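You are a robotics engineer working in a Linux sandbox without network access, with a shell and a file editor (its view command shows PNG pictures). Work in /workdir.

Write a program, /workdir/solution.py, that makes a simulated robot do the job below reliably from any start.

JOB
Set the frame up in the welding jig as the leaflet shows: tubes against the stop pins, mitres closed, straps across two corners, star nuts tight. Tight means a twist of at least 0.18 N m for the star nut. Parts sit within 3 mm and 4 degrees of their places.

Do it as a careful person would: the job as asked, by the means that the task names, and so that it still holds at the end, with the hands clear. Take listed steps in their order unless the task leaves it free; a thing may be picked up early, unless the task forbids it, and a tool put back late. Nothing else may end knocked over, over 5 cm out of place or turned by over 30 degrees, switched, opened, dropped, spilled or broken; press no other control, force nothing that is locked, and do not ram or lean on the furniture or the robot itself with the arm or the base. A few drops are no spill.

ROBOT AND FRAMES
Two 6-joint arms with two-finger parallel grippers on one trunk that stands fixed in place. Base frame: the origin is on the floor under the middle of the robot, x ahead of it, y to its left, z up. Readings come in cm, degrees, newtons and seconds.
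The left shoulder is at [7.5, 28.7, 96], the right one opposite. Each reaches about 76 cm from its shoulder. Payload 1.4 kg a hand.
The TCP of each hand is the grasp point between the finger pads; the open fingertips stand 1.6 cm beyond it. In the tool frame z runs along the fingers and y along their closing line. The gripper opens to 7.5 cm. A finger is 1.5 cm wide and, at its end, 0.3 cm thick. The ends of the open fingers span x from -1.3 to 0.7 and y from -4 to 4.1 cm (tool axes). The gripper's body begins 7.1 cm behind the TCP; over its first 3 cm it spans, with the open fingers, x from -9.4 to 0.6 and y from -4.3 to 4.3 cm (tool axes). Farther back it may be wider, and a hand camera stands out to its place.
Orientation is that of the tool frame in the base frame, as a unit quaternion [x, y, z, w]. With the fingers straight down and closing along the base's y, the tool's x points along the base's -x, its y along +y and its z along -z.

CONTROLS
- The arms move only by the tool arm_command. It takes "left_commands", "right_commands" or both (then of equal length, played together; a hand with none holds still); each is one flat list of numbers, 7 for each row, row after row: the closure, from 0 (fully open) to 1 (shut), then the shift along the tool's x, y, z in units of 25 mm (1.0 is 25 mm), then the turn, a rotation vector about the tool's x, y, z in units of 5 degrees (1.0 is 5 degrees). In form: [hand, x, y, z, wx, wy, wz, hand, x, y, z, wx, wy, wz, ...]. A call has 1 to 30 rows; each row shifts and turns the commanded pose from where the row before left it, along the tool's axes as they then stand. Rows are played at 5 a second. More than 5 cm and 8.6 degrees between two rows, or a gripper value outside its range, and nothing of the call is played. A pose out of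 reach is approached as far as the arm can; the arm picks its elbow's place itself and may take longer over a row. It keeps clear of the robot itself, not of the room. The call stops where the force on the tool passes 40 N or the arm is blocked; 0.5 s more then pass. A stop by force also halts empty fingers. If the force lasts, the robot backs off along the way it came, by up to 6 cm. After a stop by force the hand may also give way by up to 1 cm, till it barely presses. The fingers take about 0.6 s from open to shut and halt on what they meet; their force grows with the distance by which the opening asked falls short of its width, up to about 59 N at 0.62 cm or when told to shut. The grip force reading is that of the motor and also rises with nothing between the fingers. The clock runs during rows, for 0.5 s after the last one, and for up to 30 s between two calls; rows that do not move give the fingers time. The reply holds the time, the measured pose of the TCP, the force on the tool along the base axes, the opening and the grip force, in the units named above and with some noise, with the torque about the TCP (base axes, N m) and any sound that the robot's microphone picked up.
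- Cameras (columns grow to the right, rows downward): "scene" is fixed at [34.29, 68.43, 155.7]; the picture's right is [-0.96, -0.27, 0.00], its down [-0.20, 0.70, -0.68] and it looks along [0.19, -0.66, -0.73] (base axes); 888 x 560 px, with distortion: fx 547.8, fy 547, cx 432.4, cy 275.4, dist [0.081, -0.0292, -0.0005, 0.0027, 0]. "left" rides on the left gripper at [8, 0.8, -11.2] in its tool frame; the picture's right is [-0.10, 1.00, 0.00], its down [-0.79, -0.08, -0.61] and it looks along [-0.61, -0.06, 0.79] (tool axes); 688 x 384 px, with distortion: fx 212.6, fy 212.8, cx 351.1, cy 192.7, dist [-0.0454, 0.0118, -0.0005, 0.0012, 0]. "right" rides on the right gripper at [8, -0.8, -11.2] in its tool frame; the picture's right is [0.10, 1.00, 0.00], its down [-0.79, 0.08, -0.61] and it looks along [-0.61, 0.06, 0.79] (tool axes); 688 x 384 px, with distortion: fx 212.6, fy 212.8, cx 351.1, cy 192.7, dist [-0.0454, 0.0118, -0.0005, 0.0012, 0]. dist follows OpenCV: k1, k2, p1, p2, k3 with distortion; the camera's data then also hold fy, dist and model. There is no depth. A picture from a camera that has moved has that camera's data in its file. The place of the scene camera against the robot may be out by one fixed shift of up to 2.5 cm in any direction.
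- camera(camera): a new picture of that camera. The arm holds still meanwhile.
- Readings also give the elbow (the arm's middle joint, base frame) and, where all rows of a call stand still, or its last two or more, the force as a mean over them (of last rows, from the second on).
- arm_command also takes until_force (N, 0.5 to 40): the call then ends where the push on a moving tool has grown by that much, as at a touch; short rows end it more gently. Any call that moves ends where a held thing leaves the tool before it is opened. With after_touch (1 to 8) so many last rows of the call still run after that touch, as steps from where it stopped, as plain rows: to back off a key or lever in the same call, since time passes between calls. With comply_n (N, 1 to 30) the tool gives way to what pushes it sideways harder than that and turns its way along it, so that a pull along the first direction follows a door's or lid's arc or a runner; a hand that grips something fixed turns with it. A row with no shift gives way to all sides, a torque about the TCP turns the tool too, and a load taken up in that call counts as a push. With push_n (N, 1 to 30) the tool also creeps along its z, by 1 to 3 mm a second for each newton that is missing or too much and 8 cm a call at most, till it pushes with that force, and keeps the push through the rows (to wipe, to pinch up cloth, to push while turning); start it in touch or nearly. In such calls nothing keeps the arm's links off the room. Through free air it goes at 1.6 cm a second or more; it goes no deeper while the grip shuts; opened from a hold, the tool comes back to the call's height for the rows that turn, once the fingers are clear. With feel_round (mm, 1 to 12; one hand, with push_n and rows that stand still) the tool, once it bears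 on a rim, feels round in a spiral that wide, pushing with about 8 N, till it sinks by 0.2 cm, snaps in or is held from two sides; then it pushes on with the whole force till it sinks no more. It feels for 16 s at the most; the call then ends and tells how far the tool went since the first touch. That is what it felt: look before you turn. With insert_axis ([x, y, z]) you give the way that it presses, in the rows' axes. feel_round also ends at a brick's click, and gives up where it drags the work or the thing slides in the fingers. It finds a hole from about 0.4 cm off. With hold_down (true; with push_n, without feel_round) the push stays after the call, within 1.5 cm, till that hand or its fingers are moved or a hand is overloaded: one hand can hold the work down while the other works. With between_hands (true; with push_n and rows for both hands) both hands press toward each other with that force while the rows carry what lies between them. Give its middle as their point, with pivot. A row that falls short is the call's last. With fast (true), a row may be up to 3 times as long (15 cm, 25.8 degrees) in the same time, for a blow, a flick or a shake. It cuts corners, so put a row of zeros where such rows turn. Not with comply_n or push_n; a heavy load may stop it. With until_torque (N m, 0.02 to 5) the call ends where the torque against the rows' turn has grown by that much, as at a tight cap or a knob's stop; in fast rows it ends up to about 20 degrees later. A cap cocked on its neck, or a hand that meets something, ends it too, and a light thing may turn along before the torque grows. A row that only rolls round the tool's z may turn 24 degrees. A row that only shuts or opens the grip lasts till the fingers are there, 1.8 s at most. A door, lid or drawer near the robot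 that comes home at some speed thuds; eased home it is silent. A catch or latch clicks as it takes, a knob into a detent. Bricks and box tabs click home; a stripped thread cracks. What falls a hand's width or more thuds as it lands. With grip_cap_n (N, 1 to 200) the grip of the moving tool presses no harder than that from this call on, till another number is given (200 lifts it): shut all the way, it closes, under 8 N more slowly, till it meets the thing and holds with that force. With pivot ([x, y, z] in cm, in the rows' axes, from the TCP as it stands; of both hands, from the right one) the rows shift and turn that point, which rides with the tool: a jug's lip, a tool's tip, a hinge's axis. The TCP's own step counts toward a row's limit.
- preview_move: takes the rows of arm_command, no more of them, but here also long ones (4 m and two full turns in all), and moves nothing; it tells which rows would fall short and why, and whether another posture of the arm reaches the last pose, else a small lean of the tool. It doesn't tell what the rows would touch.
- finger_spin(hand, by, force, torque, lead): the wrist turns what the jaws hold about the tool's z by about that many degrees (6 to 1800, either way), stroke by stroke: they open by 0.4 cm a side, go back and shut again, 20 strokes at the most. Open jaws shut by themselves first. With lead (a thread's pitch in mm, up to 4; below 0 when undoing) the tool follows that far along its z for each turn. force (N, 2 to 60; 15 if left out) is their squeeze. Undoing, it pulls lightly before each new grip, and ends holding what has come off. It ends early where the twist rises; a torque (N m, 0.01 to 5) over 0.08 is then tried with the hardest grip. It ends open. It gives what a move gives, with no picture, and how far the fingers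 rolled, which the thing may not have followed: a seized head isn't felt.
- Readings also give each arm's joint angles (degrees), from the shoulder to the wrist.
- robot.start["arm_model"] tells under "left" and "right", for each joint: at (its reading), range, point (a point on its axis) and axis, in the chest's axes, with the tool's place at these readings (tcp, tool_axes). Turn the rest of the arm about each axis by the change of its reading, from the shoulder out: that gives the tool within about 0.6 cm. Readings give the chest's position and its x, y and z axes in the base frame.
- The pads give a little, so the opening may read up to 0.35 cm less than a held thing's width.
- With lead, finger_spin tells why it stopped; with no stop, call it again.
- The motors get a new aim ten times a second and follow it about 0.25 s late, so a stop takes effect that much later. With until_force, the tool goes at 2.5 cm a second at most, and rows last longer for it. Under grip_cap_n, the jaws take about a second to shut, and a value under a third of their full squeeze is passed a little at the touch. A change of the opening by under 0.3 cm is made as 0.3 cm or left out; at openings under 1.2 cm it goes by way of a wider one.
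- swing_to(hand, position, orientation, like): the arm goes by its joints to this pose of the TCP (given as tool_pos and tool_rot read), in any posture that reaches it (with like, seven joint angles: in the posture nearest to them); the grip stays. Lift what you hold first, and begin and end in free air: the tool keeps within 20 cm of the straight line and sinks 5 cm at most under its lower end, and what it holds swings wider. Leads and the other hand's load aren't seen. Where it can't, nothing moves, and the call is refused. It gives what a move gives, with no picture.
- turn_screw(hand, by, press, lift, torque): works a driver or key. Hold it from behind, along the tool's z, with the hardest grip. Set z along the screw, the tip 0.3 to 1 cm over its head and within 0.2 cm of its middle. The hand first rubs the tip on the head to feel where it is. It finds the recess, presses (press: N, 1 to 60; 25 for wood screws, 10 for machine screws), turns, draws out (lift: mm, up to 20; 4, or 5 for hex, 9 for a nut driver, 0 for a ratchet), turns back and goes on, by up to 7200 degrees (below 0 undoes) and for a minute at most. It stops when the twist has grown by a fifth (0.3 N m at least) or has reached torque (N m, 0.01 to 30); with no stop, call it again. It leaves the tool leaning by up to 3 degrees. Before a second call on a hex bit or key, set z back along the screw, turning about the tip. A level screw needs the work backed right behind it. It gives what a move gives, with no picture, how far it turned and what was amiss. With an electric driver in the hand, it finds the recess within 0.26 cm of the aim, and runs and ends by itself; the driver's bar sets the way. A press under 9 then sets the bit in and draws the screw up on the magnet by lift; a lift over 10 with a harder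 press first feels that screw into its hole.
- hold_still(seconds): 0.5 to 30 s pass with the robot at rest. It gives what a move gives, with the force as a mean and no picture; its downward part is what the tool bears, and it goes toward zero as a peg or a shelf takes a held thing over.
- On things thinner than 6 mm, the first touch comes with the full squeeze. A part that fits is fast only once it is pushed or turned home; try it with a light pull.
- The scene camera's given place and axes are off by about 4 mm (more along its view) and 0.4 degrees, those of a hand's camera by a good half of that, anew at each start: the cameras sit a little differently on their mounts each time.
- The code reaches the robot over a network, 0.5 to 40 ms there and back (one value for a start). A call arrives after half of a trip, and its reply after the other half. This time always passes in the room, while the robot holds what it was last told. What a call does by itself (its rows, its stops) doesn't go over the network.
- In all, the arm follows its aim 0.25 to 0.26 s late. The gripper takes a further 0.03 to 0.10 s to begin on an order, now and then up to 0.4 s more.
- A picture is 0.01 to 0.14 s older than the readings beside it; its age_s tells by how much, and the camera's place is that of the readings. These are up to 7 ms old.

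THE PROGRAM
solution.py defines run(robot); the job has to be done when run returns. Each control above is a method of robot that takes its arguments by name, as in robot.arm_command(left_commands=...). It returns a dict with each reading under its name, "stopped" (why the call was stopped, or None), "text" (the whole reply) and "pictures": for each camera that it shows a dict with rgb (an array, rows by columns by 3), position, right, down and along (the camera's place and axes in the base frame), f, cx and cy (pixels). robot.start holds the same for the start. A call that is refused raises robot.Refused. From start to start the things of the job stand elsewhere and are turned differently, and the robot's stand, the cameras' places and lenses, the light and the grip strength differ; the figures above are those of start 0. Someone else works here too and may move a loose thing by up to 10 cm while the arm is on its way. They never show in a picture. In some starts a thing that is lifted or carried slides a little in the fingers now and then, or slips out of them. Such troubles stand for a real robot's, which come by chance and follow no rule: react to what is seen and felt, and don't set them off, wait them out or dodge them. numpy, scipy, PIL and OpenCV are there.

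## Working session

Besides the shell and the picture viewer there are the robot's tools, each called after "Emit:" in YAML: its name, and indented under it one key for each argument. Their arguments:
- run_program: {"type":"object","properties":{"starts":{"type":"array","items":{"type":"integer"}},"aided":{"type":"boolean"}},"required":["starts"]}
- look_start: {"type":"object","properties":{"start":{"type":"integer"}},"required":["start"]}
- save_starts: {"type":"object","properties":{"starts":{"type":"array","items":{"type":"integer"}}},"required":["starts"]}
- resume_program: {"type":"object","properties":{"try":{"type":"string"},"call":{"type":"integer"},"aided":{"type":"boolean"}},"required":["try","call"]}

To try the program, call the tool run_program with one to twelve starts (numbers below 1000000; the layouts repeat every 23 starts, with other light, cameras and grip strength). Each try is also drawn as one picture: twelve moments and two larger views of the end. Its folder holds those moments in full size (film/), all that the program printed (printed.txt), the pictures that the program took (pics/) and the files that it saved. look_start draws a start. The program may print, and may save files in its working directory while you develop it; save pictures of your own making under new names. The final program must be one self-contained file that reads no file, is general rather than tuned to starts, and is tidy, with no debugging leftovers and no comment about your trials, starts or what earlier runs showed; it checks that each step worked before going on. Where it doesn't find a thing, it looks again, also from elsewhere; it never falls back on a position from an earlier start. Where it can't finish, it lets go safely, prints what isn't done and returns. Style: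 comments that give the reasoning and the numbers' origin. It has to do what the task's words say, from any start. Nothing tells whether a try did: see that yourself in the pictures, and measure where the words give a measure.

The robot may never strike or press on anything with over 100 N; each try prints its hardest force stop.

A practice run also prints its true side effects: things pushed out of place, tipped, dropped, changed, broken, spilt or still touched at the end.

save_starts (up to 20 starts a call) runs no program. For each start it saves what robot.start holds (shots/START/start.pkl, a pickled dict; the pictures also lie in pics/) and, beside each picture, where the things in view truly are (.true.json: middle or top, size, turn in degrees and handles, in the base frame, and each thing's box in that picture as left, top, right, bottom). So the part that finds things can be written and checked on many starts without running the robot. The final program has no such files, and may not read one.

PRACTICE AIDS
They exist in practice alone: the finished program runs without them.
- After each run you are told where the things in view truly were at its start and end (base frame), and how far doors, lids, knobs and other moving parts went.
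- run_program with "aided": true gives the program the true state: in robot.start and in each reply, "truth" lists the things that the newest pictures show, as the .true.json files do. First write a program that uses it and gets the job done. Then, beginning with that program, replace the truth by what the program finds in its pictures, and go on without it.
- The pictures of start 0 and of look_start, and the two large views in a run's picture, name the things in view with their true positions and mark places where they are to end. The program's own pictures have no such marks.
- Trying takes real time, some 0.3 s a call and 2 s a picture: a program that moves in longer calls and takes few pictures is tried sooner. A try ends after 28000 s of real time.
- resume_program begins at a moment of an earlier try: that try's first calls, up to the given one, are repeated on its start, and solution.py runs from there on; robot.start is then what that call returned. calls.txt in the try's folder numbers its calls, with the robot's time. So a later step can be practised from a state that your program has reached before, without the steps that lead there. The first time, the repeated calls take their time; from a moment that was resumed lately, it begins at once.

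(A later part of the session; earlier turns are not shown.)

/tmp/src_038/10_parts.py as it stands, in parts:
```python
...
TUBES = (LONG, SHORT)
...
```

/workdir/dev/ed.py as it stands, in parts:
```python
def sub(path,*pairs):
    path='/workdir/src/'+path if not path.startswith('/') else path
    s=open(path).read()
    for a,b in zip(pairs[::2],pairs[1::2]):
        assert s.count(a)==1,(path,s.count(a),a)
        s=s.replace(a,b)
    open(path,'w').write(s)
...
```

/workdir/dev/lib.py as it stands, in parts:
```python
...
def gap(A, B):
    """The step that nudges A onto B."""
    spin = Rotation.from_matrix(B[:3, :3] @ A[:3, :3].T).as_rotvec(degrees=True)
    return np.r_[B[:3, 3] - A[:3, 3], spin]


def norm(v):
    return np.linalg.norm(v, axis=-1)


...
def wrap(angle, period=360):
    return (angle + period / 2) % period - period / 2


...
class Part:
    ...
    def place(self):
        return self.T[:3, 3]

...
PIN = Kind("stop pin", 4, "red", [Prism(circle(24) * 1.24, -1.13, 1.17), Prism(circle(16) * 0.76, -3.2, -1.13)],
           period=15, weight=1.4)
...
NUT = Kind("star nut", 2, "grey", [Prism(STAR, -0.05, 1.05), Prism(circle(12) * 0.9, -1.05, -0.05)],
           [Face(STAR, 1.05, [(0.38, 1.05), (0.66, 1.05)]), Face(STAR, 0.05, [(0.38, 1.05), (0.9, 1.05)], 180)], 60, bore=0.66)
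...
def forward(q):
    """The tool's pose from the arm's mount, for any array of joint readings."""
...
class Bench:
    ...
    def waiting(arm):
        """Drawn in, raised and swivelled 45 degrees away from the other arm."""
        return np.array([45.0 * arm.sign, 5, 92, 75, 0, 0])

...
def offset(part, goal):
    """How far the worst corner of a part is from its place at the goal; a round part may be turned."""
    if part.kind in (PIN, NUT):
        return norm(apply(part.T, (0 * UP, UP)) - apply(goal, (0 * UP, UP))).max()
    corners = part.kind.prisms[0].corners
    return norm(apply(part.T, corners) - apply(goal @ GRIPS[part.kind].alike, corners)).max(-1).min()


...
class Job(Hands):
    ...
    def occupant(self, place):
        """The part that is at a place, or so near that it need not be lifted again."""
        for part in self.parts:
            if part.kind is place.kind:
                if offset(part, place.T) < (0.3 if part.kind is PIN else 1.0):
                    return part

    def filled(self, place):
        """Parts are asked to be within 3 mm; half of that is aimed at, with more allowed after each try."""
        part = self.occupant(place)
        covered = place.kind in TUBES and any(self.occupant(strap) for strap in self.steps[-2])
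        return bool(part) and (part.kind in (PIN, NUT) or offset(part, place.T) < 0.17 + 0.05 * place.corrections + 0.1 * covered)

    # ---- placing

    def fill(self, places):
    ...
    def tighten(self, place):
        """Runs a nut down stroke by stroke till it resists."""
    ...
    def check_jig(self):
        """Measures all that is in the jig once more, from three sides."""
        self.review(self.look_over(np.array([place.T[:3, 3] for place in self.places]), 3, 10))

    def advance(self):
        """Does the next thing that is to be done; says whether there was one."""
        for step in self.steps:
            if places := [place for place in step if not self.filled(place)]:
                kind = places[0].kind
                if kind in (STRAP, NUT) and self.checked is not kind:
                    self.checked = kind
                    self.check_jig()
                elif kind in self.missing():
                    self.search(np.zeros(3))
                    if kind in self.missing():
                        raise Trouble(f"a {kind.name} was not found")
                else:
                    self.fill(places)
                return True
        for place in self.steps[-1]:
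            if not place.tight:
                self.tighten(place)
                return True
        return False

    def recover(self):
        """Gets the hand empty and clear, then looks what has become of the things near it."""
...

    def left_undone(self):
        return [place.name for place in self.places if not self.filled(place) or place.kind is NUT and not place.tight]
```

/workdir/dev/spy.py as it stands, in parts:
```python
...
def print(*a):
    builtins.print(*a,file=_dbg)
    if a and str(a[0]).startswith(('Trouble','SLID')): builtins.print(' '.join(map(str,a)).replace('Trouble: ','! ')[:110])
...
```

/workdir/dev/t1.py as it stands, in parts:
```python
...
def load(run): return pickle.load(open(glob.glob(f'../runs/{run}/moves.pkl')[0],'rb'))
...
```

```bash
cd /workdir && cat src/40_plan.py; cat dev/spy.py
```

```text
# ---------------------------------------------------------------- planning

class Relief:
    """The heights of all that stands on the bench, to tell how much room a point has.

    A hand that clears these heights also comes and goes freely from straight above.
    """
    STEP, REACH = 0.2, np.array([50, 90])
    MARGINS = np.array([0, 0.2, 0.4, 0.6, 1.0, 1.4, 2.2])

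    def __init__(self, parts, backdrop):
        height = backdrop.copy()
        solids = [apply(part.T, prism.corners) for part in parts for prism in part.kind.prisms]
        for corners in sorted(solids, key=lambda corners: corners[:, 2].max()):
            outline = cv2.convexHull(self.cells(corners)[:, ::-1].copy())
            cv2.fillConvexPoly(height, outline, float(corners[:, 2].max()))
        sizes = 2 * np.rint(self.MARGINS / self.STEP).astype(int) + 1
        self.heights = np.stack([cv2.dilate(height, cv2.getStructuringElement(cv2.MORPH_ELLIPSE, (size, size)))
                                 for size in sizes], -1)

    @classmethod
    def cells(cls, points):
        return np.rint(np.clip(points[..., :2] + cls.REACH, 0, 2 * cls.REACH) / cls.STEP).astype(np.int32)

    def under(self, points):
        """The heights at the points, and the greatest ones within each margin of them."""
        cells = self.cells(points)
        return self.heights[cells[..., 0], cells[..., 1]]

    def room(self, points):
        """How far sideways the worst of the points is from anything higher; below 0 if inside it."""
        return np.r_[-0.2, self.MARGINS][(points[..., 2, None] > self.under(points)).all(-2).sum(-1)]

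    def bears(self, points, level):
        """Whether the ground is at this level under all the points, with nothing higher within 1 cm."""
        return (abs(self.under(points)[..., [0, 4]] - level) < 0.01).all((-1, -2))


PAD = np.array([-0.1, 0, 0.9])      # the point between the pads that goes to a thing's middle
HOVER = 3.5                         # lifts a pin out of its hole and a strap off its stud

# The fingers close across the thing's y, at (x, 0, z).  They may pitch about that line (above 0
# with the camera low), tilt sideways, and stay so much shallower than they could go.
Grip = namedtuple("Grip", "width pitch tilt x z shallow cost", defaults=(0,) * 6)


class Grips:
    """The ways to hold a kind of thing; the fingertips stay spare cm over its underside.

    A flat thing rolls in a tilted grip till it is square to the pads, and is then held shallowly.
    One that has fallen over is put down as far round as the hand can lean, and topples the rest.
    """

    def __init__(self, kind, spare, ways, period=None):
        ends = (0, 180) if kind.period == 360 else (0,)
        self.width, pitch, tilt, x, z, shallow, self.cost, end = np.array([(*way, end) for way in ways for end in ends]).T
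        self.middle, self.spare = np.c_[x, 0 * x, z], spare
        self.alike = pose(turn(2, np.arange(0, 360, period or kind.period)))
        self.rolls = (tilt != 0) & (abs(tilt) < 45)
        self.topples = (np.maximum(abs(pitch), abs(tilt)) > 60) & (kind is not PIN)

        def poses(pitch, tilt):
            R = turn(0, tilt) @ turn(1, 180 - pitch)
            return pose(turn(2, end)) @ pose(R, self.middle - R @ PAD)

        leaning = np.where(self.topples, (np.clip(pitch, -60, 45), np.clip(tilt, -60, 60)), (pitch, tilt * ~self.rolls))
        self.taking, self.holding = (poses(pitch, tilt), shallow), (poses(*leaning), shallow + 0.5 * self.rolls)

    def tools(self, part, taking=True):
        """The tool's poses for every grip and like turn of a part, and how far the ground raised each."""
        poses, shallow = self.taking if taking else self.holding
        T = part.T @ self.alike @ poses[:, None]
        lowest = [apply(part.T, prism.corners)[:, 2].min() for prism in part.kind.prisms]
        floor = max(lowest[0] + self.spare, min(lowest) + 0.15)
        tips = apply(T, box((FINGER[0, 1], FINGER_FRONT), 0, FINGERTIP))[..., 2].min(-1)
        raised = np.maximum(floor - tips + abs(T[..., 2, 1]) * (self.width[:, None] / 2 + 0.6), 0)
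        return shifted(T, (raised + shallow[:, None])[..., None] * UP), raised


def tilted(width, places, tilts=(9, 18, 26, 33)):
    """Grips that only serve to fetch a far thing nearer, or at 90 degrees to roll a tube back."""
    return [Grip(width, pitch, side * tilt, x, cost=(wrap(tilt, 90) / 25) ** 2) for pitch in PITCHES
            for tilt in tilts for side in (-1, 1) for x in places]


PITCHES = range(-30, 60, 10)
GRIPS = {
    # A far pin is held at the top of its head, which lifts the camera; a lying one may be held by its ends.
    PIN: Grips(PIN, 0.3, [Grip(2.48, pitch) for pitch in range(-135, 136, 5)]
               + [Grip(2.48, pitch, shallow=0.6, cost=0.5) for pitch in range(-60, 61, 5)]
               + [Grip(2.48, pitch, z=1.1, cost=0.9) for pitch in np.arange(45, 66, 2.5)]
               + [Grip(4.4, tilt=tilt, z=-1, cost=0.4) for tilt in (-90, 90)]),
    # Held 4 cm off its middle, a long tube shows the camera one of its ends.
    LONG: Grips(LONG, 0.35, [Grip(2, pitch, x=x, cost=abs(x + 4) / 15) for pitch in PITCHES
                             for x in (2, -1, -2.5, -4, -6)] + tilted(2, (4, 0, -4, -7)) + tilted(2, (4, 0, -4), [90])),
    # The finger has to pass between two stop pins, so the short tube's grips lie close together.
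    SHORT: Grips(SHORT, 0.35, [Grip(2, pitch, x=x, shallow=shallow, cost=shallow / 4 + abs(x) / 20) for pitch in PITCHES
                               for x in (-2, -1, -0.6, -0.3, 0, 0.3, 0.6, 1, 2) for shallow in (0, 0.55)]
                 + tilted(2, (-3, 0, 3)) + tilted(2, (-2, 0, 2), [90])),
    STRAP: Grips(STRAP, 0.15, [Grip(2.15, pitch, x=x, cost=abs(x) / 10) for pitch in PITCHES
                               for x in (-3.5, -2.5, -1.2, 0, 1.2, 2.5, 3.5)] + tilted(2.15, (-3, 0, 3), (9, 18))),
    # The pads bridge the star's notches, so it is gripped like a disc.
    NUT: Grips(NUT, -0.3, [Grip(NUT_WIDTH, pitch) for pitch in range(-45, 60, 5)]
               + [Grip(NUT_WIDTH, side * pitch, cost=pitch / 25) for pitch in range(75, 136, 15) for side in (-1, 1)], period=6),
}


class Stop:
    """A pose at which a part rests on its way, with the cost of each arm's grips on it there."""

    def __init__(self, arms, part, mishaps, first=False, last=False):
        self.part, self.grips, self.first, self.room = part, GRIPS[part.kind], first, None
        tools, raised = self.grips.tools(part, first)
        lean = np.degrees(np.arccos(np.clip(-tools[..., 2, 2], -1, 1)))
        # Raised any farther, the fingertips would not get past the middle of a pin or the edge of a tube.
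        possible = raised < ((0.8 if first else 0.45) if part.kind is PIN else 1.1 if first else np.inf)
        possible &= (lean < 66) & ~((self.grips.rolls | self.grips.topples) & last)[:, None]
        self.cost = np.full((len(arms),) + lean.shape, np.inf, np.float32)
        T = tools[possible]
        for cost, arm in zip(self.cost, arms):
            play = np.minimum(arm.play(T), arm.play(shifted(T, HOVER * UP)) + 1)
            cost[possible] = np.where(play > 2, 0.6 * ramp(-play, -9, -2) ** 2, np.inf)
        self.cost += 0.3 * (lean / 45) ** 2 + self.grips.cost[:, None] / 2 + 3 * np.maximum(raised - 0.3, 0)
        for arm, T in mishaps:          # what has failed here is shunned, and so is all within 25 degrees of it
            if norm(T[:3, 3] - part.place) < 8:
                alike = (tools[..., :3, :3] * T[:3, :3]).sum((-1, -2)) > 1 + 2 * np.cos(25 * DEG)
                self.cost[arms.index(arm)] += 0.7 * alike

    @property
    def tools(self):
        """Worked out anew when asked for, as a thousand stops' poses would fill the memory."""
        return self.grips.tools(self.part, self.first)[0]

    def measure(self, relief):
        """Adds the cost of tight room, for fingers that stand 3 mm off the part."""
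        self.room = np.full(self.cost.shape[1:], -0.2)
        for width in np.unique(self.grips.width):
            chosen = np.isfinite(self.cost).any(0) & (self.grips.width == width)[:, None]
            self.room[chosen] = [relief.room(apply(T, points)) for points in [hand_points(width + 0.6)] for T in self.tools[chosen]]
        self.cost += np.interp(self.room, (-0.2, 0, 0.2, 0.4, 0.6, 1.0), (1e6, 1.5, 0.7, 0.35, 0.15, 0))

    def opening(self, grip, like):
        """How wide the fingers open here: from 3 mm to 8 mm off the part, as the room allows."""
        return self.grips.width[grip] + np.clip(0.3 + self.room[grip, like], 0.6, 1.6)


def cheapest_legs(stops, goals):
    """The cheapest way from the first stop to one of the next few: (cost, [(from, arm, grip, to)]).

    Every leg costs 1 besides its grip's cost at both ends; four legs are the most.
    """
    cost = np.array([stop.cost.min(-1).ravel() for stop in stops])
    ahead = np.full(len(stops), np.inf)
    ahead[1:1 + goals] = 0
    grip, then = np.zeros(len(stops), int), np.zeros(len(stops), int)
    for _ in range(4):
        putting = cost + ahead[:, None]
        putting[0] = np.inf
        taking = 1 + cost + putting.min(0)
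        better = taking.min(1) < ahead
        ahead[better], grip[better] = taking.min(1)[better], taking.argmin(1)[better]
        then[better] = putting.argmin(0)[grip[better]]
    legs, at = [], 0
    while 0 < ahead[at] < 1e5:
        legs.append((stops[at], *divmod(grip[at], stops[0].cost.shape[1]), stops[then[at]]))
        at = then[at]
    return ahead[0], legs


def plan_legs(arms, part, goals, rests, relief, mishaps):
    """The legs that bring a part to one of the goals, by way of some of the rests if need be."""
    stops = [Stop(arms, part, mishaps, first=True)] + [Stop(arms, Part(part.kind, T), mishaps, last=True) for T in goals]
    for detours in (False, True):
        if detours:
            stops += [Stop(arms, Part(part.kind, T), mishaps) for T in rests()]
        # Room is slow to measure, so that is done only for the stops of the best way so far.
        while True:
            cost, legs = cheapest_legs(stops, len(goals))
            unmeasured = {stop for leg in legs for stop in (leg[0], leg[3]) if stop.room is None}
            if not unmeasured:
                break
            for stop in unmeasured:
                stop.measure(relief)
        if cost < 2.2:          # no detour can be cheaper than this
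            break
    return cost, legs


def resting_places(kind, relief, bench):
    """Poses at which a part can be put down for a new grip: bench holds the spots to choose from."""
    if kind is PIN:
        turns = pose(turn(2, np.arange(0, 360, 30)) @ turn(1, 90), 1.24 * UP)
        places = [flat(*hole + 1.2 * UP) for hole in HOLES if relief.room(hole[None] + 0.1 * UP) > 2]
    else:
        turns, places = pose(turn(2, np.arange(0, kind.period, 30)), -kind.bottom * UP), []
    for spot in bench:
        level = relief.under(spot)[0]
        T = shifted(turns, spot + level * UP)
        # On the plate a lying pin would roll into a hole.
        if level == 0 or (abs(level - PLATE_TOP) < 0.01 and kind is not PIN):
            places += list(T[relief.bears(apply(T, kind.points), level)])
    return places
import pickle,time
np.set_printoptions(suppress=True,precision=2,linewidth=200)
LOG=[]; TRUTH={}
import builtins
_dbg=open('dbg.txt','w',buffering=1)
def say(*a): builtins.print(*a); builtins.print(*a,file=_dbg)
def print(*a):
    builtins.print(*a,file=_dbg)
    if a and str(a[0]).startswith(('Trouble','SLID')): builtins.print(' '.join(map(str,a)).replace('Trouble: ','! ')[:110])
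class Spy:
    def __init__(s,robot): s.r=robot; s.start=robot.start; s.Refused=robot.Refused; s.n=0; s.truth=[]; s.clock=0; s.reply=None
    def __getattr__(s,k):
        f=getattr(s.r,k)
        def g(**kw):
            s.n+=1; r=f(**kw); s.reply=r; s.clock=r.get('clock',s.clock)
            if k=='camera':
                s.last=r['pictures'][kw['camera']]; s.truth=r.get('truth',[])
            return r
        return g
_look=Bench.look
def _spy_look(self,arm):
    pre=arm.tool(); q0=arm.q; v=_look(self,arm); r=arm.robot
    if CHAT: print(f'  [{r.n}] look {arm.side} holes {getattr(v,"holes",0)} corr',gap(pre,arm.tool()),'sd',np.sqrt(np.diag(v.doubt_at(arm.tool()[:3,3]))))
    pic=dict(r.last); pic['rgb']=cv2.imencode('.png',pic['rgb'])[1] if KEEP else None
    LOG.append(dict(n=r.n,side=arm.side,pic=pic,T=v.T,lens=arm.lens(),opening=arm.opening,truth=r.truth,holes=getattr(v,'holes',0),
        parts=[(p.kind.name,p.T) for p in self.parts],load=arm.load and (arm.load.kind.name,arm.load.T),wood=arm.wood,doubt=v.doubt,q=arm.q))
    v.n=r.n
    return v
Bench.look=_spy_look; KEEP=True
MOVES=[]
def dump(): pickle.dump(LOG,open('log.pkl','wb')); pickle.dump(MOVES,open('moves.pkl','wb'))
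CHAT=True
_follow=Arm.follow
def _spy_follow(self,path,*a,**k):
    q0=self.q; r=_follow(self,path,*a,**k); miss=self.q-path[-1]
    MOVES.append(dict(side=self.side,n=self.robot.n,q0=q0,path=np.array(path),q=self.q,free=k.get('free',True),load=self.load and (self.load.kind.name,self.load.T),
        F=self.reply[self.side+'_contact_force'],M=self.reply[self.side+'_ft_torque'],aim=backward(self.aim)))
    if CHAT and abs(miss).max()>0.6: print(f'  [{self.robot.n}] miss',miss,'rows',len(path),'peak',abs(np.diff(np.r_[[q0],path],axis=0)).max(0).round(1))
    return r
Arm.follow=_spy_follow
_KINDS={k.name:k for k in (PIN,LONG,SHORT,STRAP,NUT,HOLDER)}
def plain(o):
    if isinstance(o,Part): return ('Part',{k:(v.name if isinstance(v,Kind) else v) for k,v in o.__dict__.items() if not isinstance(v,(Part,Stop))})
    return o
def unplain(o):
    if isinstance(o,tuple) and o[0]=='Part':
        p=Part(_KINDS[o[1]['kind']],o[1]['T']); p.__dict__.update({k:v for k,v in o[1].items() if k!='kind'}); return p
    return o
def snap(b):
    n=b.arms[0].robot.n
    d=dict(arms=[{k:plain(v) for k,v in a.__dict__.items() if k not in('robot','field','reply')} for a in b.arms],parts=[plain(p) for p in b.parts],
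           backdrop=b.backdrop.astype(np.float16),busy=b.busy and b.arms.index(b.busy),n=n,extra={k:v for k,v in b.__dict__.items() if k in('troubles','base')},likely=[(k.name,T) for k,T,p in b.likely if p is RESTING],dropped=[k.name for k in b.dropped],places=[(p.corrections,p.tight) for p in getattr(b,'places',[])],checked=getattr(b,'checked',None) and b.checked.name)
    pickle.dump(d,open(f'snap{n}.pkl','wb'))
def restore(cls,robot,run,n):
    d=pickle.load(open(f'/workdir/runs/{run}/snap{n}.pkl','rb')); r=Spy(robot); now=robot.start
    r.start=pickle.load(open(f'/workdir/shots/{int(run.split("start")[1])%23}/start.pkl','rb')); b=cls(r); r.n=n
    for a,s in zip(b.arms,d['arms']): a.__dict__.update({k:unplain(v) for k,v in s.items()}); a.reply=now
    b.parts=[unplain(p) for p in d['parts']]; b.backdrop=d['backdrop'].astype(np.float32); b.busy=None if d['busy'] is None else b.arms[d['busy']]
    b.__dict__.update(d['extra'])
    for p,(c,t) in zip(getattr(b,'places',[]),d.get('places',[])): p.corrections,p.tight=c,t
    b.likely+=[(_KINDS[k],T,RESTING) for k,T in d.get('likely',[])[10:]]; b.dropped={_KINDS[k] for k in d.get('dropped',[])}
    b.checked=_KINDS.get(d.get('checked')); return b
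```

```bash
cd /workdir/dev && cat > /tmp/e1.py <<'EOF'
from ed import *
sub('50_bench.py','''        """Drawn in, raised and swivelled 45 degrees away from the other arm."""
        return np.array([45.0 * arm.sign, 5, 92, 75, 0, 0])''','''        """Drawn in, raised and swivelled away from the other arm and the jig."""
        return np.array([65.0 * arm.sign, 10, 85, 75, 0, 0])''')
sub('70_job.py','''        part = self.occupant(place)
        covered = place.kind in TUBES and any(self.occupant(strap) for strap in self.steps[-2])
        return bool(part) and (part.kind in (PIN, NUT) or offset(part, place.T) < 0.17 + 0.05 * place.corrections + 0.1 * covered)
''','''        part = self.occupant(place)
        if not part or part.kind in (PIN, NUT) or any(nut.tight for nut in self.steps[-1]):
            return bool(part)           # these cannot be shifted, and what is clamped is not forced
        covered = place.kind in TUBES and any(self.occupant(strap) for strap in self.steps[-2])
        return offset(part, place.T) < 0.17 + 0.05 * place.corrections + 0.1 * covered
''')
sub('70_job.py','''                self.tighten(place)
                return True
        return False
''','''                self.tighten(place)
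                return True
        self.check_jig()
        return False
''')
sub('70_job.py','''    def left_undone(self):
        return [place.name for place in self.places if not self.filled(place) or place.kind is NUT and not place.tight]
''','''    def done(self, place):
        """Whether a place was last seen filled within the 3 mm and 4 degrees that are asked."""
        part = self.occupant(place)
        if not part or part.kind in (PIN, NUT):
            return bool(part) and (part.kind is PIN or place.tight)
        miss = gap(part.T, place.T)
        return norm(miss[:3]) < 0.3 and abs(wrap(miss[5], 180)) < 4

    def left_undone(self):
        return [place.name for place in self.places if not self.done(place)]
''')
EOF
python3 /tmp/e1.py && cat > build.sh <<'EOF'
#!/bin/bash
# build.sh [main-file]: library + spy + given main (or the real one, without the debug lines)
cd /workdir
if [ -n "$1" ]; then cat src/[0-8]*.py dev/spy.py "$@" > solution.py; else cat src/*.py | grep -v '#DBG$' > solution.py; fi
cat src/[0-8]*.py > dev/lib.py
python3 -m py_compile solution.py
EOF
cd /workdir && dev/build.sh dev/h.py dev/j.py && cd dev && python3 -c "
from lib import *
q=np.array([65.,10,85,75,0,0]); print(forward(q)[:3,3]+(7.5,28.7,96)); q=np.array([45.,5,92,75,0,0]); print(forward(q)[:3,3]+(7.5,28.7,96))"
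```

```text
[ 20.74868527  57.11189724 101.41519494]
[ 27.53389919  48.73389919 100.8640721 ]Traceback (most recent call last):
  File "/tmp/e1.py", line 1, in <module>
    from ed import *
ModuleNotFoundError: No module named 'ed'
```

```bash
cd /workdir/dev && PYTHONPATH=/workdir/dev python3 /tmp/e1.py && cat > build.sh <<'EOF'
#!/bin/bash
# build.sh [main-file]: library + spy + given main (or the real one, without the debug lines)
cd /workdir
if [ -n "$1" ]; then cat src/[0-8]*.py dev/spy.py "$@" > solution.py; else cat src/*.py | grep -v '#DBG$' > solution.py; fi
cat src/[0-8]*.py > dev/lib.py
python3 -m py_compile solution.py
EOF
cd /workdir && dev/build.sh dev/h.py dev/j.py && grep -c "def done" solution.py
```

```text
1
```

Emit:
run_program:
  starts: [66,67,68,70,72,75,76,77]
  aided: true

```text
start 66: the program ran to its end; ended at 1203 s after 594 calls; force stops 0; side effects: none; picture: runs/040_start66/film.png
truly, at the start (base frame, cm): red stop pin middle [53.8, -6.0, 76.3], turned 37.0 degrees; red stop pin middle [53.5, -15.5, 76.7], turned -90.0 degrees; red stop pin middle [53.5, -20.7, 76.7], turned -90.0 degrees; red stop pin middle [47.1, -35.7, 76.2], turned -165.0 degrees; long mitred tube middle [64.1, 27.8, 75.0], turned 135.0 degrees; long mitred tube middle [52.1, 39.9, 75.0], turned -94.0 degrees; short mitred tube middle [45.3, 44.7, 75.0], turned -113.0 degrees; short mitred tube middle [41.0, 33.1, 75.0], turned 15.0 degrees; corner strap middle [34.7, -11.1, 74.5], turned 36.0 degrees; corner strap middle [43.0, -9.2, 74.5], turned -82.0 degrees; star nut middle [37.1, -29.0, 75.0], turned -141.0 degrees; star nut middle [45.7, -19.2, 75.0], turned 93.0 degrees
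truly, at the end (base frame, cm): red stop pin middle [38.5, 3.0, 76.8], turned -85.0 degrees; red stop pin middle [38.5, 18.0, 76.8], turned 15.0 degrees; red stop pin middle [48.5, 23.0, 76.8], turned -91.0 degrees; red stop pin middle [43.5, 23.0, 76.8], turned -166.0 degrees; long mitred tube middle [51.3, 10.5, 77.6], turned 90.0 degrees; long mitred tube middle [40.8, 10.6, 77.6], turned -90.0 degrees; short mitred tube middle [46.1, 20.8, 77.6], turned -180.0 degrees; short mitred tube middle [45.8, 0.3, 77.6], turned 0.0 degrees; corner strap middle [43.5, 17.9, 79.1], turned 45.0 degrees; corner strap middle [48.5, 3.0, 79.1], turned 45.0 degrees; star nut middle [48.5, 3.0, 80.6], turned 8.0 degrees; star nut middle [43.5, 18.0, 80.6], turned 66.0 degrees
END [594 1202s cpu68] troubles 0 undone 0 [] 390 MB

start 67: the program ran to its end; ended at 1113 s after 519 calls; force stops 0; side effects: none; picture: runs/040_start67/film.png
truly, at the start (base frame, cm): red stop pin middle [65.9, -4.6, 76.2], turned -141.0 degrees; red stop pin middle [63.4, -14.5, 76.2], turned 114.0 degrees; red stop pin middle [47.5, -24.6, 76.2], turned 62.0 degrees; red stop pin middle [62.7, -33.9, 76.2], turned -168.0 degrees; long mitred tube middle [62.9, 33.1, 75.0], turned -110.0 degrees; long mitred tube middle [53.5, 41.7, 75.0], turned -82.0 degrees; short mitred tube middle [35.2, 53.3, 75.0], turned -108.0 degrees; short mitred tube middle [42.9, 38.8, 75.0], turned 11.0 degrees; corner strap middle [32.6, -3.4, 74.5], turned -99.0 degrees; corner strap middle [40.6, -10.2, 74.5], turned -94.0 degrees; star nut middle [31.9, -16.2, 75.0], turned 54.0 degrees; star nut middle [39.6, -32.2, 75.0], turned 117.0 degrees; stop pin holder middle [53.5,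 -18.1, 75.2], turned -90.0 degrees
truly, at the end (base frame, cm): red stop pin middle [48.5, 23.0, 76.8], turned -54.0 degrees; red stop pin middle [43.5, 23.0, 76.8], turned 115.0 degrees; red stop pin middle [38.5, 3.0, 76.8], turned 62.0 degrees; red stop pin middle [38.5, 18.0, 76.8], turned -108.0 degrees; long mitred tube middle [51.3, 10.5, 77.6], turned 90.0 degrees; long mitred tube middle [40.9, 10.6, 77.6], turned -90.0 degrees; short mitred tube middle [46.1, 20.6, 77.6], turned 180.0 degrees; short mitred tube middle [46.1, 0.2, 77.6], turned 0.0 degrees; corner strap middle [43.6, 18.0, 79.1], turned 45.0 degrees; corner strap middle [48.5, 3.0, 79.1], turned 44.0 degrees; star nut middle [43.5, 18.0, 80.6], turned -162.0 degrees; star nut middle [48.5, 3.0, 80.6], turned -65.0 degrees
END [519 1113s cpu58] troubles 0 undone 0 [] 391 MB

start 68: the program ran to its end; ended at 1132 s after 529 calls; force stops 0; side effects: wj strap on the floor; picture: runs/040_start68/film.png
truly, at the start (base frame, cm): red stop pin middle [50.1, -9.5, 75.2], turned -46.0 degrees; red stop pin middle [58.5, -15.5, 76.7], turned -90.0 degrees; red stop pin middle [68.9, -20.0, 76.2], turned 89.0 degrees; red stop pin middle [66.1, -26.5, 76.2], turned -120.0 degrees; long mitred tube middle [71.1, 27.4, 75.0], turned 64.0 degrees; long mitred tube middle [57.3, 37.8, 75.0], turned -71.0 degrees; short mitred tube middle [41.4, 42.6, 75.0], turned -80.0 degrees; short mitred tube middle [43.2, 29.6, 75.0], turned 35.0 degrees; corner strap middle [42.1, -7.8, 74.5], turned 137.0 degrees; corner strap middle [53.1, -14.4, 74.5], turned -92.0 degrees; star nut middle [56.2, -33.3, 75.0], turned 39.0 degrees; star nut middle [37.9, -17.8, 75.0],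 turned -4.0 degrees
truly, at the end (base frame, cm): 
! the strap is not where it should be
SHOVE [384 702s cpu69] strap [-10.  -8.   1.] [0.  1.  0.3]
SHOVE [405 772s cpu74] strap [-10.  -8.   1.] [0.  1.  0.3]
SHOVE [426 838s cpu80] strap [-10.  -8.   1.] [0.  1.  0.3]
SHOVE [449 905s cpu85] strap [-10.  -8.   1.] [0.  1.  0.3]
SHOVE [470 965s cpu91] strap [-10.  -8.   1.] [0.  1.  0.3]
SHOVE [485 1008s cpu95] strap [-10.  -7.   1.] [0.  1.  0.3]
SHOVE [505 1065s cpu101] strap [-10.  -8.   1.] [0.  1.  0.3]
END [529 1132s cpu105] troubles 8 undone 4 ['left strap', 'right strap'] 390 MB

start 70: the program ran to its end; ended at 1418 s after 684 calls; force stops 0; side effects: none; picture: runs/040_start70/film.png
truly, at the start (base frame, cm): red stop pin middle [55.7, -13.8, 75.2], turned -1.0 degrees; red stop pin middle [59.6, -24.7, 76.7], turned -89.0 degrees; red stop pin middle [59.7, -29.8, 76.7], turned -89.0 degrees; red stop pin middle [50.9, -40.3, 76.2], turned 140.0 degrees; long mitred tube middle [65.3, 36.1, 75.0], turned 82.0 degrees; long mitred tube middle [59.4, 36.8, 75.0], turned -94.0 degrees; short mitred tube middle [46.2, 49.3, 75.0], turned -7.0 degrees; short mitred tube middle [39.4, 25.3, 75.0], turned -178.0 degrees; corner strap middle [39.1, -12.5, 74.5], turned -115.0 degrees; corner strap middle [45.9, -20.5, 74.5], turned -85.0 degrees; star nut middle [35.2, -28.8, 75.0], turned 136.0 degrees; star nut middle [44.6, -29.7, 75.0], turned 123.0 degrees
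truly, at the end (base frame, cm): red stop pin middle [48.5, 18.0, 76.8], turned 61.0 degrees; red stop pin middle [43.5, 13.0, 76.8], turned 0.0 degrees; red stop pin middle [53.5, 18.0, 76.8], turned -28.0 degrees; red stop pin middle [43.5, -2.0, 76.8], turned 142.0 degrees; long mitred tube middle [56.3, 5.6, 77.6], turned 90.0 degrees; long mitred tube middle [45.8, 5.5, 77.6], turned -91.0 degrees; short mitred tube middle [50.9, -4.7, 77.6], turned 0.0 degrees; short mitred tube middle [51.1, 15.7, 77.6], turned -179.0 degrees; corner strap middle [48.5, 13.0, 79.1], turned -135.0 degrees; corner strap middle [53.5, -2.0, 79.1], turned -135.0 degrees; star nut middle [53.5, -2.0, 80.6], turned -53.0 degrees; star nut middle [48.5, 13.0, 80.6], turned 144.0 degrees
! the stop pin does not go in
! the short tube is not where it should be
END [684 1418s cpu79] troubles 2 undone 0 [] 391 MB

start 72: the program ran to its end; ended at 1176 s after 530 calls; force stops 0; side effects: none; picture: runs/040_start72/film.png
truly, at the start (base frame, cm): red stop pin middle [67.5, 2.0, 76.2], turned -4.0 degrees; red stop pin middle [62.2, -15.6, 76.2], turned -99.0 degrees; red stop pin middle [62.4, -2.9, 76.2], turned 129.0 degrees; red stop pin middle [49.0, -32.2, 76.2], turned 79.0 degrees; long mitred tube middle [62.3, 38.4, 75.0], turned -117.0 degrees; long mitred tube middle [47.2, 41.6, 75.0], turned -105.0 degrees; short mitred tube middle [34.5, 46.0, 75.0], turned 24.0 degrees; short mitred tube middle [35.6, 32.9, 75.0], turned 67.0 degrees; corner strap middle [39.5, -12.6, 74.5], turned -112.0 degrees; corner strap middle [45.7, -14.3, 74.5], turned -83.0 degrees; star nut middle [39.5, -23.6, 75.0], turned -116.0 degrees; star nut middle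 [45.7, -23.0, 75.0], turned -90.0 degrees; stop pin holder middle [53.5, -18.1, 75.2], turned -90.0 degrees
truly, at the end (base frame, cm): red stop pin middle [48.5, 23.0, 76.8], turned 82.0 degrees; red stop pin middle [43.5, 23.0, 76.8], turned 131.0 degrees; red stop pin middle [38.5, 18.0, 76.8], turned 114.0 degrees; red stop pin middle [38.5, 3.0, 76.8], turned 79.0 degrees; long mitred tube middle [51.4, 10.6, 77.6], turned 90.0 degrees; long mitred tube middle [40.8, 10.6, 77.6], turned -90.0 degrees; short mitred tube middle [45.9, 0.3, 77.6], turned 0.0 degrees; short mitred tube middle [46.0, 20.7, 77.6], turned 180.0 degrees; corner strap middle [48.5, 3.1, 79.1], turned 45.0 degrees; corner strap middle [43.5, 18.1, 79.1], turned 46.0 degrees; star nut middle [48.5, 3.0, 80.6], turned 69.0 degrees; star nut middle [43.5, 18.0, 80.6], turned -42.0 degrees
! the stop pin is not where it should be
! the right arm was stopped in row 18 (right hand): the held thing left the tool; the commanded pose is now th
END [530 1176s cpu73] troubles 2 undone 0 [] 391 MB

start 75: the program ran to its end; ended at 1242 s after 588 calls; force stops 0; side effects: none; picture: runs/040_start75/film.png
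truly, at the start (base frame, cm): red stop pin middle [59.5, 3.7, 75.2], turned -117.0 degrees; red stop pin middle [61.5, -0.1, 75.2], turned 83.0 degrees; red stop pin middle [65.2, -0.4, 76.2], turned -84.0 degrees; red stop pin middle [63.0, -8.8, 76.2], turned 169.0 degrees; long mitred tube middle [56.8, 51.0, 75.0], turned -101.0 degrees; long mitred tube middle [49.4, 53.4, 75.0], turned -86.0 degrees; short mitred tube middle [38.6, 56.3, 75.0], turned 25.0 degrees; short mitred tube middle [40.8, 43.2, 75.0], turned 138.0 degrees; corner strap middle [38.0, -8.1, 74.5], turned -118.0 degrees; corner strap middle [47.7, -3.4, 74.5], turned -86.0 degrees; star nut middle [32.8, -18.5, 75.0], turned -44.0 degrees; star nut middle [41.1, -16.7, 75.0], turned -98.0 degrees; large gear wheel middle [47.5, -72.2, 74.8], turned -90.0 degrees
truly, at the end (base frame, cm): red stop pin middle [43.7, 33.0, 78.8], turned -141.0 degrees; red stop pin middle [38.5, 28.0, 76.8], turned 35.0 degrees; red stop pin middle [48.5, 33.0, 76.8], turned -25.0 degrees; long mitred tube middle [51.3, 20.5, 77.6], turned 90.0 degrees; long mitred tube middle [40.7, 20.4, 77.6], turned -90.0 degrees; short mitred tube middle [45.9, 10.3, 77.6], turned 0.0 degrees; short mitred tube middle [46.0, 30.8, 77.6], turned -180.0 degrees; corner strap middle [43.4, 28.0, 79.1], turned -135.0 degrees; corner strap middle [48.5, 13.0, 79.1], turned 45.0 degrees; star nut middle [43.5, 28.0, 80.6], turned -59.0 degrees; star nut middle [48.5, 13.0, 80.6], turned -92.0 degrees; large gear wheel middle [47.5, -72.2, 74.8], turned -90.0 degrees
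! the fingers stand 0.0 cm apart, which does not fit a stop pin
! the left arm was stopped in row 19 (left hand): the held thing left the tool; the commanded pose is now the 
END [588 1242s cpu96] troubles 2 undone 0 [] 390 MB

start 76: the program ran to its end; ended at 1573 s after 767 calls; force stops 0; side effects: wj knob on the floor; picture: runs/040_start76/film.png
truly, at the start (base frame, cm): red stop pin middle [57.5, 3.8, 76.2], turned -141.0 degrees; red stop pin middle [70.5, -4.0, 76.2], turned -48.0 degrees; red stop pin middle [53.8, -9.5, 76.2], turned -91.0 degrees; red stop pin middle [51.9, -20.3, 76.2], turned -54.0 degrees; long mitred tube middle [63.3, 48.2, 75.0], turned -69.0 degrees; long mitred tube middle [52.7, 52.8, 75.0], turned -90.0 degrees; short mitred tube middle [40.4, 57.4, 75.0], turned -123.0 degrees; short mitred tube middle [35.8, 43.5, 75.0], turned 27.0 degrees; corner strap middle [43.9, 0.0, 74.5], turned 58.0 degrees; corner strap middle [51.3, 1.8, 74.5], turned -90.0 degrees; star nut middle [43.7, -23.2, 75.0], turned -139.0 degrees; star nut middle [45.4, -16.2, 75.0], turned -47.0 degrees
truly, at the end (base frame, cm): red stop pin middle [53.5, 33.0, 76.8], turned -134.0 degrees; red stop pin middle [43.5, 28.0, 76.8], turned -79.0 degrees; red stop pin middle [48.5, 33.0, 76.8], turned -144.0 degrees; red stop pin middle [43.5, 13.0, 76.8], turned 51.0 degrees; long mitred tube middle [56.2, 20.5, 77.6], turned 90.0 degrees; long mitred tube middle [45.8, 20.5, 77.6], turned -90.0 degrees; short mitred tube middle [51.0, 30.8, 77.6], turned -180.0 degrees; short mitred tube middle [51.0, 10.3, 77.6], turned 0.0 degrees; corner strap middle [48.6, 28.0, 79.1], turned -135.0 degrees; corner strap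 middle [53.4, 13.1, 79.1], turned 45.0 degrees; star nut middle [48.5, 28.0, 80.6], turned 19.0 degrees; large gear wheel middle [52.5, -72.2, 74.8], turned -90.0 degrees
! the stop pin is not where it should be
! the left arm was stopped in row 5 (left hand): the held thing left the tool; the commanded pose is now the m
! the star nut is not where it should be
! the fingers do not close on the nut
! the left arm cannot reach there
! the nut is not on its stud
SHOVE [752 1525s cpu113] star nut [-3. -8.  4.] [-0.8  0.3 -0.5]
! no finger gets at the star nut
SHOVE [763 1561s cpu116] star nut [-3. -8.  4.] [-0.8  0.3 -0.5]
! no finger gets at the star nut
END [767 1573s cpu117] troubles 8 undone 1 ['right star nut'] 390 MB

start 77: the program ran to its end; ended at 1396 s after 668 calls; force stops 0; side effects: none; picture: runs/040_start77/film.png
truly, at the start (base frame, cm): red stop pin middle [53.4, -12.8, 75.2], turned 174.0 degrees; red stop pin middle [52.3, -17.8, 75.2], turned -65.0 degrees; red stop pin middle [69.4, -27.1, 76.2], turned -146.0 degrees; red stop pin middle [65.8, -37.8, 76.2], turned 124.0 degrees; long mitred tube middle [63.1, 32.3, 75.0], turned -93.0 degrees; long mitred tube middle [57.6, 38.2, 75.0], turned -95.0 degrees; short mitred tube middle [42.4, 50.5, 75.0], turned -107.0 degrees; short mitred tube middle [40.5, 23.5, 75.0], turned -164.0 degrees; corner strap middle [37.5, -13.3, 74.5], turned -31.0 degrees; corner strap middle [47.9, -13.4, 74.5], turned -85.0 degrees; star nut middle [40.3, -22.0, 75.0], turned 78.0 degrees; star nut middle [51.5, -29.3, 75.0], turned 121.0 degrees
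truly, at the end (base frame, cm): red stop pin middle [53.5, 18.0, 76.8], turned -157.0 degrees; red stop pin middle [48.5, 18.0, 76.8], turned 101.0 degrees; red stop pin middle [43.5, -2.0, 76.8], turned -146.0 degrees; red stop pin middle [43.5, 13.0, 76.8], turned 139.0 degrees; long mitred tube middle [56.2, 5.5, 77.6], turned 90.0 degrees; long mitred tube middle [45.8, 5.5, 77.6], turned -90.0 degrees; short mitred tube middle [51.0, 15.8, 77.6], turned -180.0 degrees; short mitred tube middle [50.9, -4.7, 77.6], turned 0.0 degrees; corner strap middle [48.5, 13.0, 79.1], turned 45.0 degrees; corner strap middle [53.4, -2.1, 79.1], turned -135.0 degrees; star nut middle [48.5, 13.0, 80.6], turned 89.0 degrees; star nut middle [53.5, -2.0, 80.6], turned 150.0 degrees
! the stop pin is not where it should be
END [668 1396s cpu83] troubles 1 undone 0 [] 390 MB
```

```bash
cd /workdir && grep -n -E "LEG|Trouble|RECOVER|SHOVE|FOUND|MISSING|found" runs/040_start68/dbg.txt | cut -c1-190 | sed -n '14,45p'; echo; awk '/LEG.*strap/{f=1} f' runs/040_start68/dbg.txt | head -40 | cut -c1-200
```

```text
16:LEG [41 98s cpu34] R stop pin p-15 t0 [  7.54 -26.     3.7 ] lean15 j8 r2.2 [-7.5 -7.5  3.8] lean15 j16 r2.2 stop pin at (-7.5, -7.5)
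29:LEG [61 163s cpu37] R stop pin p35 t0 [ 15.12 -37.03   3.2 ] lean35 j9 r2.2 [-7.5  7.5  3.8] lean35 j8 r2.2 stop pin at (-7.5, 7.5)
42:LEG [80 195s cpu42] R stop pin p-45 t0 [ -1.65 -20.7    1.24] lean45 j57 r1.4 [ -7.5  -12.5    3.76] lean45 j27 r2.2 None
57:LEG [105 235s cpu43] L stop pin p0 t0 [ -7.46 -12.42   3.76] lean0 j13 r1.0 [ 2.5 12.5  3.8] lean0 j12 r2.2 stop pin at (2.5, 12.5)
70:LEG [127 280s cpu46] R stop pin p45 t0 [ 17.91 -30.49   3.2 ] lean45 j11 r2.2 [ -7.5  -12.5    3.76] lean45 j52 r1.4 None
99:LEG [181 354s cpu47] L stop pin p0 t0 [ -7.54 -12.44   3.76] lean0 j12 r1.0 [-2.5 12.5  3.8] lean0 j16 r1.4 stop pin at (-2.5, 12.5)
112:LEG [206 394s cpu50] L short tube p10 t0 [-9.55 32.03  1.  ] lean10 j40 r2.2 [ 0.   10.25  3.6 ] lean10 j20 r0.2 left tube
126:LEG [229 428s cpu52] L long tube p10 t0 [ 6.25 27.23  1.  ] lean10 j5 r2.2 [-5.25  0.    3.6 ] lean10 j30 r1.0 near tube
140:LEG [251 457s cpu55] L long tube p-10 t26 [19.97 16.76  1.  ] lean28 j7 r2.2 [-18.     4.36   1.  ] lean10 j20 r2.2 None
152:LEG [269 487s cpu55] L long tube p-30 t0 [-17.97   3.83   1.  ] lean30 j36 r2.2 [5.25 0.   3.6 ] lean30 j8 r1.4 far tube
167:LEG [296 528s cpu56] L short tube p20 t0 [-7.83 19.13  1.  ] lean20 j57 r1.0 [  0.   -10.25   3.6 ] lean20 j10 r1.0 right tube
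181:LEG [317 556s cpu57] L short tube p20 t0 [ -0.08 -10.36   3.6 ] lean20 j10 r1.4 [  0.   -10.25   3.6 ] lean20 j10 r1.0 right tube
190:LEG [325 572s cpu58] L short tube p20 t0 [ -0.12 -10.37   3.6 ] lean20 j10 r1.4 [  0.   -10.25   3.6 ] lean20 j10 r1.0 right tube
192:LEG [327 578s cpu60] R strap p0 t0 [ -8.88 -18.31   0.5 ] lean0 j27 r1.0 [-18.07 -19.64   0.5 ] lean0 j44 r2.2 None
204:Trouble: the strap is not where it should be
205:RECOVER [352 621s cpu61]
211:   MISSING strap set()
217:   MISSING strap set()
228:   found strap [-10.23  -7.84   1.45] [ 0.96 -0.    0.29] 0.87
230:   FOUND strap [-10.23  -7.84   1.45] [0.   0.96 0.29] 0.87 
231:SHOVE [384 702s cpu69] strap [-10.  -8.   1.] [0.  1.  0.3]
236:   found strap [-10.21  -7.96   1.45] [ 0.96 -0.    0.29] 0.99
238:   FOUND strap [-10.21  -7.96   1.45] [0.   0.96 0.29] 0.99 
239:LEG [400 753s cpu73] L short tube p20 t0 [ -0.14 -10.31   3.61] lean20 j10 r1.4 [  0.   -10.25   3.6 ] lean20 j10 r1.0 right tube
241:SHOVE [405 772s cpu74] strap [-10.  -8.   1.] [0.  1.  0.3]
246:   found strap [-10.23  -8.27   1.45] [ 0.96 -0.    0.29] 0.97
248:   FOUND strap [-10.23  -8.27   1.45] [0.   0.96 0.29] 0.97 
249:LEG [421 821s cpu78] L short tube p20 t0 [ -0.15 -10.32   3.61] lean20 j10 r1.4 [  0.   -10.25   3.6 ] lean20 j10 r1.0 right tube
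251:SHOVE [426 838s cpu80] strap [-10.  -8.   1.] [0.  1.  0.3]
257:   found strap [-10.25  -8.38   1.45] [ 0.96 -0.    0.29] 0.93
259:   FOUND strap [-10.25  -8.38   1.45] [0.   0.96 0.29] 0.93 
260:LEG [444 887s cpu84] L short tube p20 t0 [ -0.14 -10.32   3.62] lean20 j10 r1.4 [  0.   -10.25   3.6 ] lean20 j10 r1.0 right tube

LEG [327 578s cpu60] R strap p0 t0 [ -8.88 -18.31   0.5 ] lean0 j27 r1.0 [-18.07 -19.64   0.5 ] lean0 j44 r2.2 None
   sight strap [-0.2  -0.26  0.   -0.   -0.    1.29] 0.0 0.32 0.3 64
   at grip [ 0.05 -0.04 -0.01 -0.23  0.09  0.12]
   gripped [ 0.04 -0.05 -0.03 -0.17  0.16  0.08] 2.12 58.9
   lifted [ 0.18 -0.02 -0.1   0.09 -0.37 -0.04]
   inspect [-0.01  0.01 -0.02  0.    0.44  0.16] 0.38 0.34 41 2.12
       true-belief [-3.9   3.46 -0.02] tilt 0 vs 0 yaw -0.6
   inspect [ 0.02  0.04 -0.01  0.02 -0.33  0.37] 0.31 0.26 41 2.12
       true-belief [-2.56 -4.56 -0.05] tilt 1 vs 1 yaw 0.2
   [347] low tip [-0.19 -0.16  0.42] rot [-0.29  0.19  0.05] F [-0.9 -1.1 -1.4] M [ 0.09 -0.06 -0.01] open 2.12 
   [348] seat tip [ 0.17  0.11 -0.02] rot [ 0.12 -0.17  0.09] F [ 0.5  0.7 -1.4] M [0.04 0.   0.  ] open 2.12 
   sight strap [ 0.17 -0.18 -0.    0.   -0.   -0.  ] -0.0 0.05 0.02 64
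Trouble: the strap is not where it should be
RECOVER [352 621s cpu61]
   review strap [  2.06 -24.89   0.5 ] [-0.07  0.01  0.    0.   -0.   -0.29] 0.88 64
   review star nut [-13.14 -28.26   1.05] [-0.05  0.06 -0.   -0.    0.   -2.17] 0.55 180
   review stop pin [-7.52 -7.48  3.8 ] [ 0.01  0.01 -0.   -0.    0.   -0.  ] 0.74 102
   review short tube [ -0.09 -10.34   3.6 ] [-0.06  0.03  0.    0.    0.    0.21] 0.87 98
   picked out; missing ['strap'] [362 642s cpu62]
   MISSING strap set()
   review strap [  1.99 -24.88   0.5 ] [ 0.01  0.01  0.    0.   -0.    0.1 ] 0.86 113
   review star nut [-13.19 -28.2    1.05] [ 0.01 -0.01  0.   -0.    0.    1.97] 0.57 240
   review stop pin [-7.51 -7.48  3.8 ] [ 0.02  0.01 -0.   -0.    0.01 -0.  ] 0.74 204
   review short tube [ -0.15 -10.31   3.6 ] [-0.    0.    0.    0.01  0.   -0.03] 0.88 191
   picked out; missing ['strap'] [370 663s cpu64]
   MISSING strap set()
   review pin holder [  7.49 -28.61   1.19] [-0.02 -0.03 -0.    0.    0.   -0.11] 0.68 140
   review strap [  1.99 -24.87   0.5 ] [ 0.02  0.02  0.   -0.   -0.   -0.04] 0.89 256
   review star nut [-13.18 -28.22   1.05] [ 0.01  0.01  0.   -0.    0.   -1.79] 0.56 240
   review stop pin [-7.49 -7.46  3.8 ] [-0. -0. -0. -0.  0.  0.] 0.69 185
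   review stop pin [-7.54  7.49  3.8 ] [ 0.09  0.01 -0.   -0.    0.    0.  ] 0.8 51
   review stop pin [ 2.49 12.54  3.8 ] [-0.   -0.04 -0.   -0.    0.   -0.  ] 0.74 40
   review stop pin [-2.53 12.51  3.8 ] [ 0. -0. -0. -0.  0.  0.] 0.73 41
   review long tube [-5.24  0.06  3.6 ] [ 0.01  0.    0.   -0.   -0.   -0.08] 0.9 152
   review long tube [5.27 0.05 3.6 ] [ 0.01  0.02  0.   -0.   -0.01  0.1 ] 0.91 182
   review short tube [ -0.15 -10.3    3.61] [ 0.03 -0.01  0.    0.   -0.   -0.15] 0.9 184
   found strap [-10.23  -7.84   1.45] [ 0.96 -0.    0.29] 0.87
   picked out; missing [] [384 702s cpu68]
   FOUND strap [-10.23  -7.84   1.45] [0.   0.96 0.29] 0.87 
SHOVE [384 702s cpu69] strap [-10.  -8.   1.] [0.  1.  0.3]
```

```bash
cd /workdir && cat dev/s6.py dev/s7.py dev/off.py dev/show.py | head -120
```

```text
from show import *
import sys
if len(sys.argv)==4: keep=lambda n:int(sys.argv[2])<=n<=int(sys.argv[3])
else: keep=lambda n,ns=[int(x) for x in sys.argv[2].split(',')]:n in ns
L=loadlog(sys.argv[1],keep); print([v.n for v in L])
tile([overlay(v,v.parts+([v.load] if v.load else []),1,False) for v in L[:8]],2)
from show import *
import sys
# s7.py run:n[:x0,y0] ...  zoomed crops
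ims=[]
for a in sys.argv[1:]:
    run,n,*c=a.split(':'); v=loadlog(run,lambda k:k==int(n))[0]; x,y=eval(c[0]) if c else (230,0)
    im=overlay(v,v.parts+([v.load] if v.load else []),2,False)[2*y:2*y+440,2*x:2*x+460].copy(); cv2.putText(im,a,(5,20),0,.55,(0,0,255),2); ims.append(im)
tile(ims,3)
from show import *
import glob,os
class Stub:
    Refused=Exception
    def __init__(s,start=None): s.start=start
os.chdir('/tmp'); exec(open('/workdir/dev/spy.py').read()); os.chdir('/workdir/dev'); exec(open('/workdir/dev/h.py').read())
print=builtins.print
def snaps(run): return sorted(int(f.split('snap')[1][:-4]) for f in glob.glob(f'/workdir/runs/{run}/snap*.pkl'))
def job(run,n=None):
    return restore(Job,Stub(),run,snaps(run)[-1] if n is None else n)
def relief_image(b,k=1):
    h=b.relief().heights[...,0]; return cv2.applyColorMap(np.clip(h*25,0,255).astype(np.uint8),cv2.COLORMAP_TURBO)[150:450,200:700][::-1,::-1]
from lib import *
import pickle
np.set_printoptions(suppress=True,precision=2,linewidth=200)
def canvas(rgb,k): return cv2.resize(np.clip(rgb,0,255).astype(np.uint8)[...,::-1],None,fx=k,fy=k,interpolation=cv2.INTER_CUBIC)
def dots(im,uv,k,col=(0,255,0),r=1):
    for u,v in uv.reshape(-1,2):
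        if abs(u)<2000 and abs(v)<2000: cv2.circle(im,(int(((u+.5)*k-.5)*16),int(((v+.5)*k-.5)*16)),int(r*16),col,-1,cv2.LINE_AA,4)
def tile(ims,n,path='/tmp/a.png'):
    ims=list(ims)
    while len(ims)%n: ims.append(ims[0]*0)
    cv2.imwrite(path,np.vstack([np.hstack(ims[i:i+n]) for i in range(0,len(ims),n)]))
def mkview(e):
    v=View(e['pic']); v.T=e['T']; v.paint(v.free,hand_solids(e['opening']),e['lens'],2); v.tool=v.T@inverse(e['lens']); v.doubt=e.get('doubt',np.eye(6)*.01); return v
KINDS={k.name:k for k in (PIN,LONG,SHORT,STRAP,NUT,HOLDER)}
def loadlog(run,keep=lambda n:True):
    import glob
    out=[]
    for e in pickle.load(open(sorted(glob.glob(f'/workdir/runs/{run}*/log.pkl'),key=len)[0],'rb')):
        if not keep(e['n']): continue
        e['pic']['rgb']=cv2.imdecode(e['pic']['rgb'],1)
        v=mkview(e); v.tints=tint_maps(v,e['wood']); v.e=e; v.n=e['n']; v.parts=[Part(KINDS[k],T) for k,T in e['parts']]
        v.load=e['load'] and Part(KINDS[e['load'][0]],v.tool@e['load'][1]); out.append(v)
    return out
def overlay(v,parts=(),k=1,holes=True):
    im=canvas(v.rgb,k)
    if holes: dots(im,v.project(HOLES),k,(0,255,0),1)
    for p in parts:
        cam=inverse(p.T)@v.T
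        pts=np.concatenate([pr.edges(cam[:3,3]) for pr in p.kind.prisms] if p.kind is PIN else [(f:=max(p.kind.faces,key=lambda face: face.normal@(p.T[2,:3]+0.7*unit(cam[:3,3])))).rim,f.circles],1)[0]
        dots(im,v.project(pts,cam),k,(255,255,0),.5+.25*k)
    cv2.putText(im,f"{v.n} h{v.e['holes']}",(5,20),0,.6,(0,0,255),2)
    return im
```

```bash
cd /workdir/dev && python3 s6.py 040_start68 326 356; python3 - <<'EOF'
import pickle,numpy as np
L=pickle.load(open('/workdir/runs/040_start68/log.pkl','rb'))
for e in L:
    if 320<=e['n']<=362: print(e['n'],e['side'],e['holes'],[(t['centre'],t['yaw']) for t in e['truth'] if 'strap' in t['name']])
EOF
```

```text
[327, 331, 337, 339, 352]
321 left 8 [([42.1, -7.8, 74.5], 137.0), ([53.1, -14.4, 74.5], -92.0)]
323 left 4 [([42.1, -7.8, 74.5], 137.0), ([53.1, -14.4, 74.5], -92.0)]
325 left 7 [([42.1, -7.8, 74.5], 137.0), ([53.1, -14.4, 74.5], -92.0)]
327 left 8 [([42.1, -7.8, 74.5], 137.0), ([53.1, -14.4, 74.5], -92.0)]
331 right 5 [([38.0, -4.6, 74.5], 139.0), ([53.1, -14.4, 74.5], -92.0)]
337 right 6 [([38.2, -4.6, 77.9], 138.0), ([53.1, -14.4, 74.5], -92.0)]
339 right 0 [([30.4, -13.7, 78.0], -120.0), ([53.1, -14.4, 74.5], -92.0)]
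352 right 0 []
357 right 10 []
360 right 6 []
362 right 10 []
```

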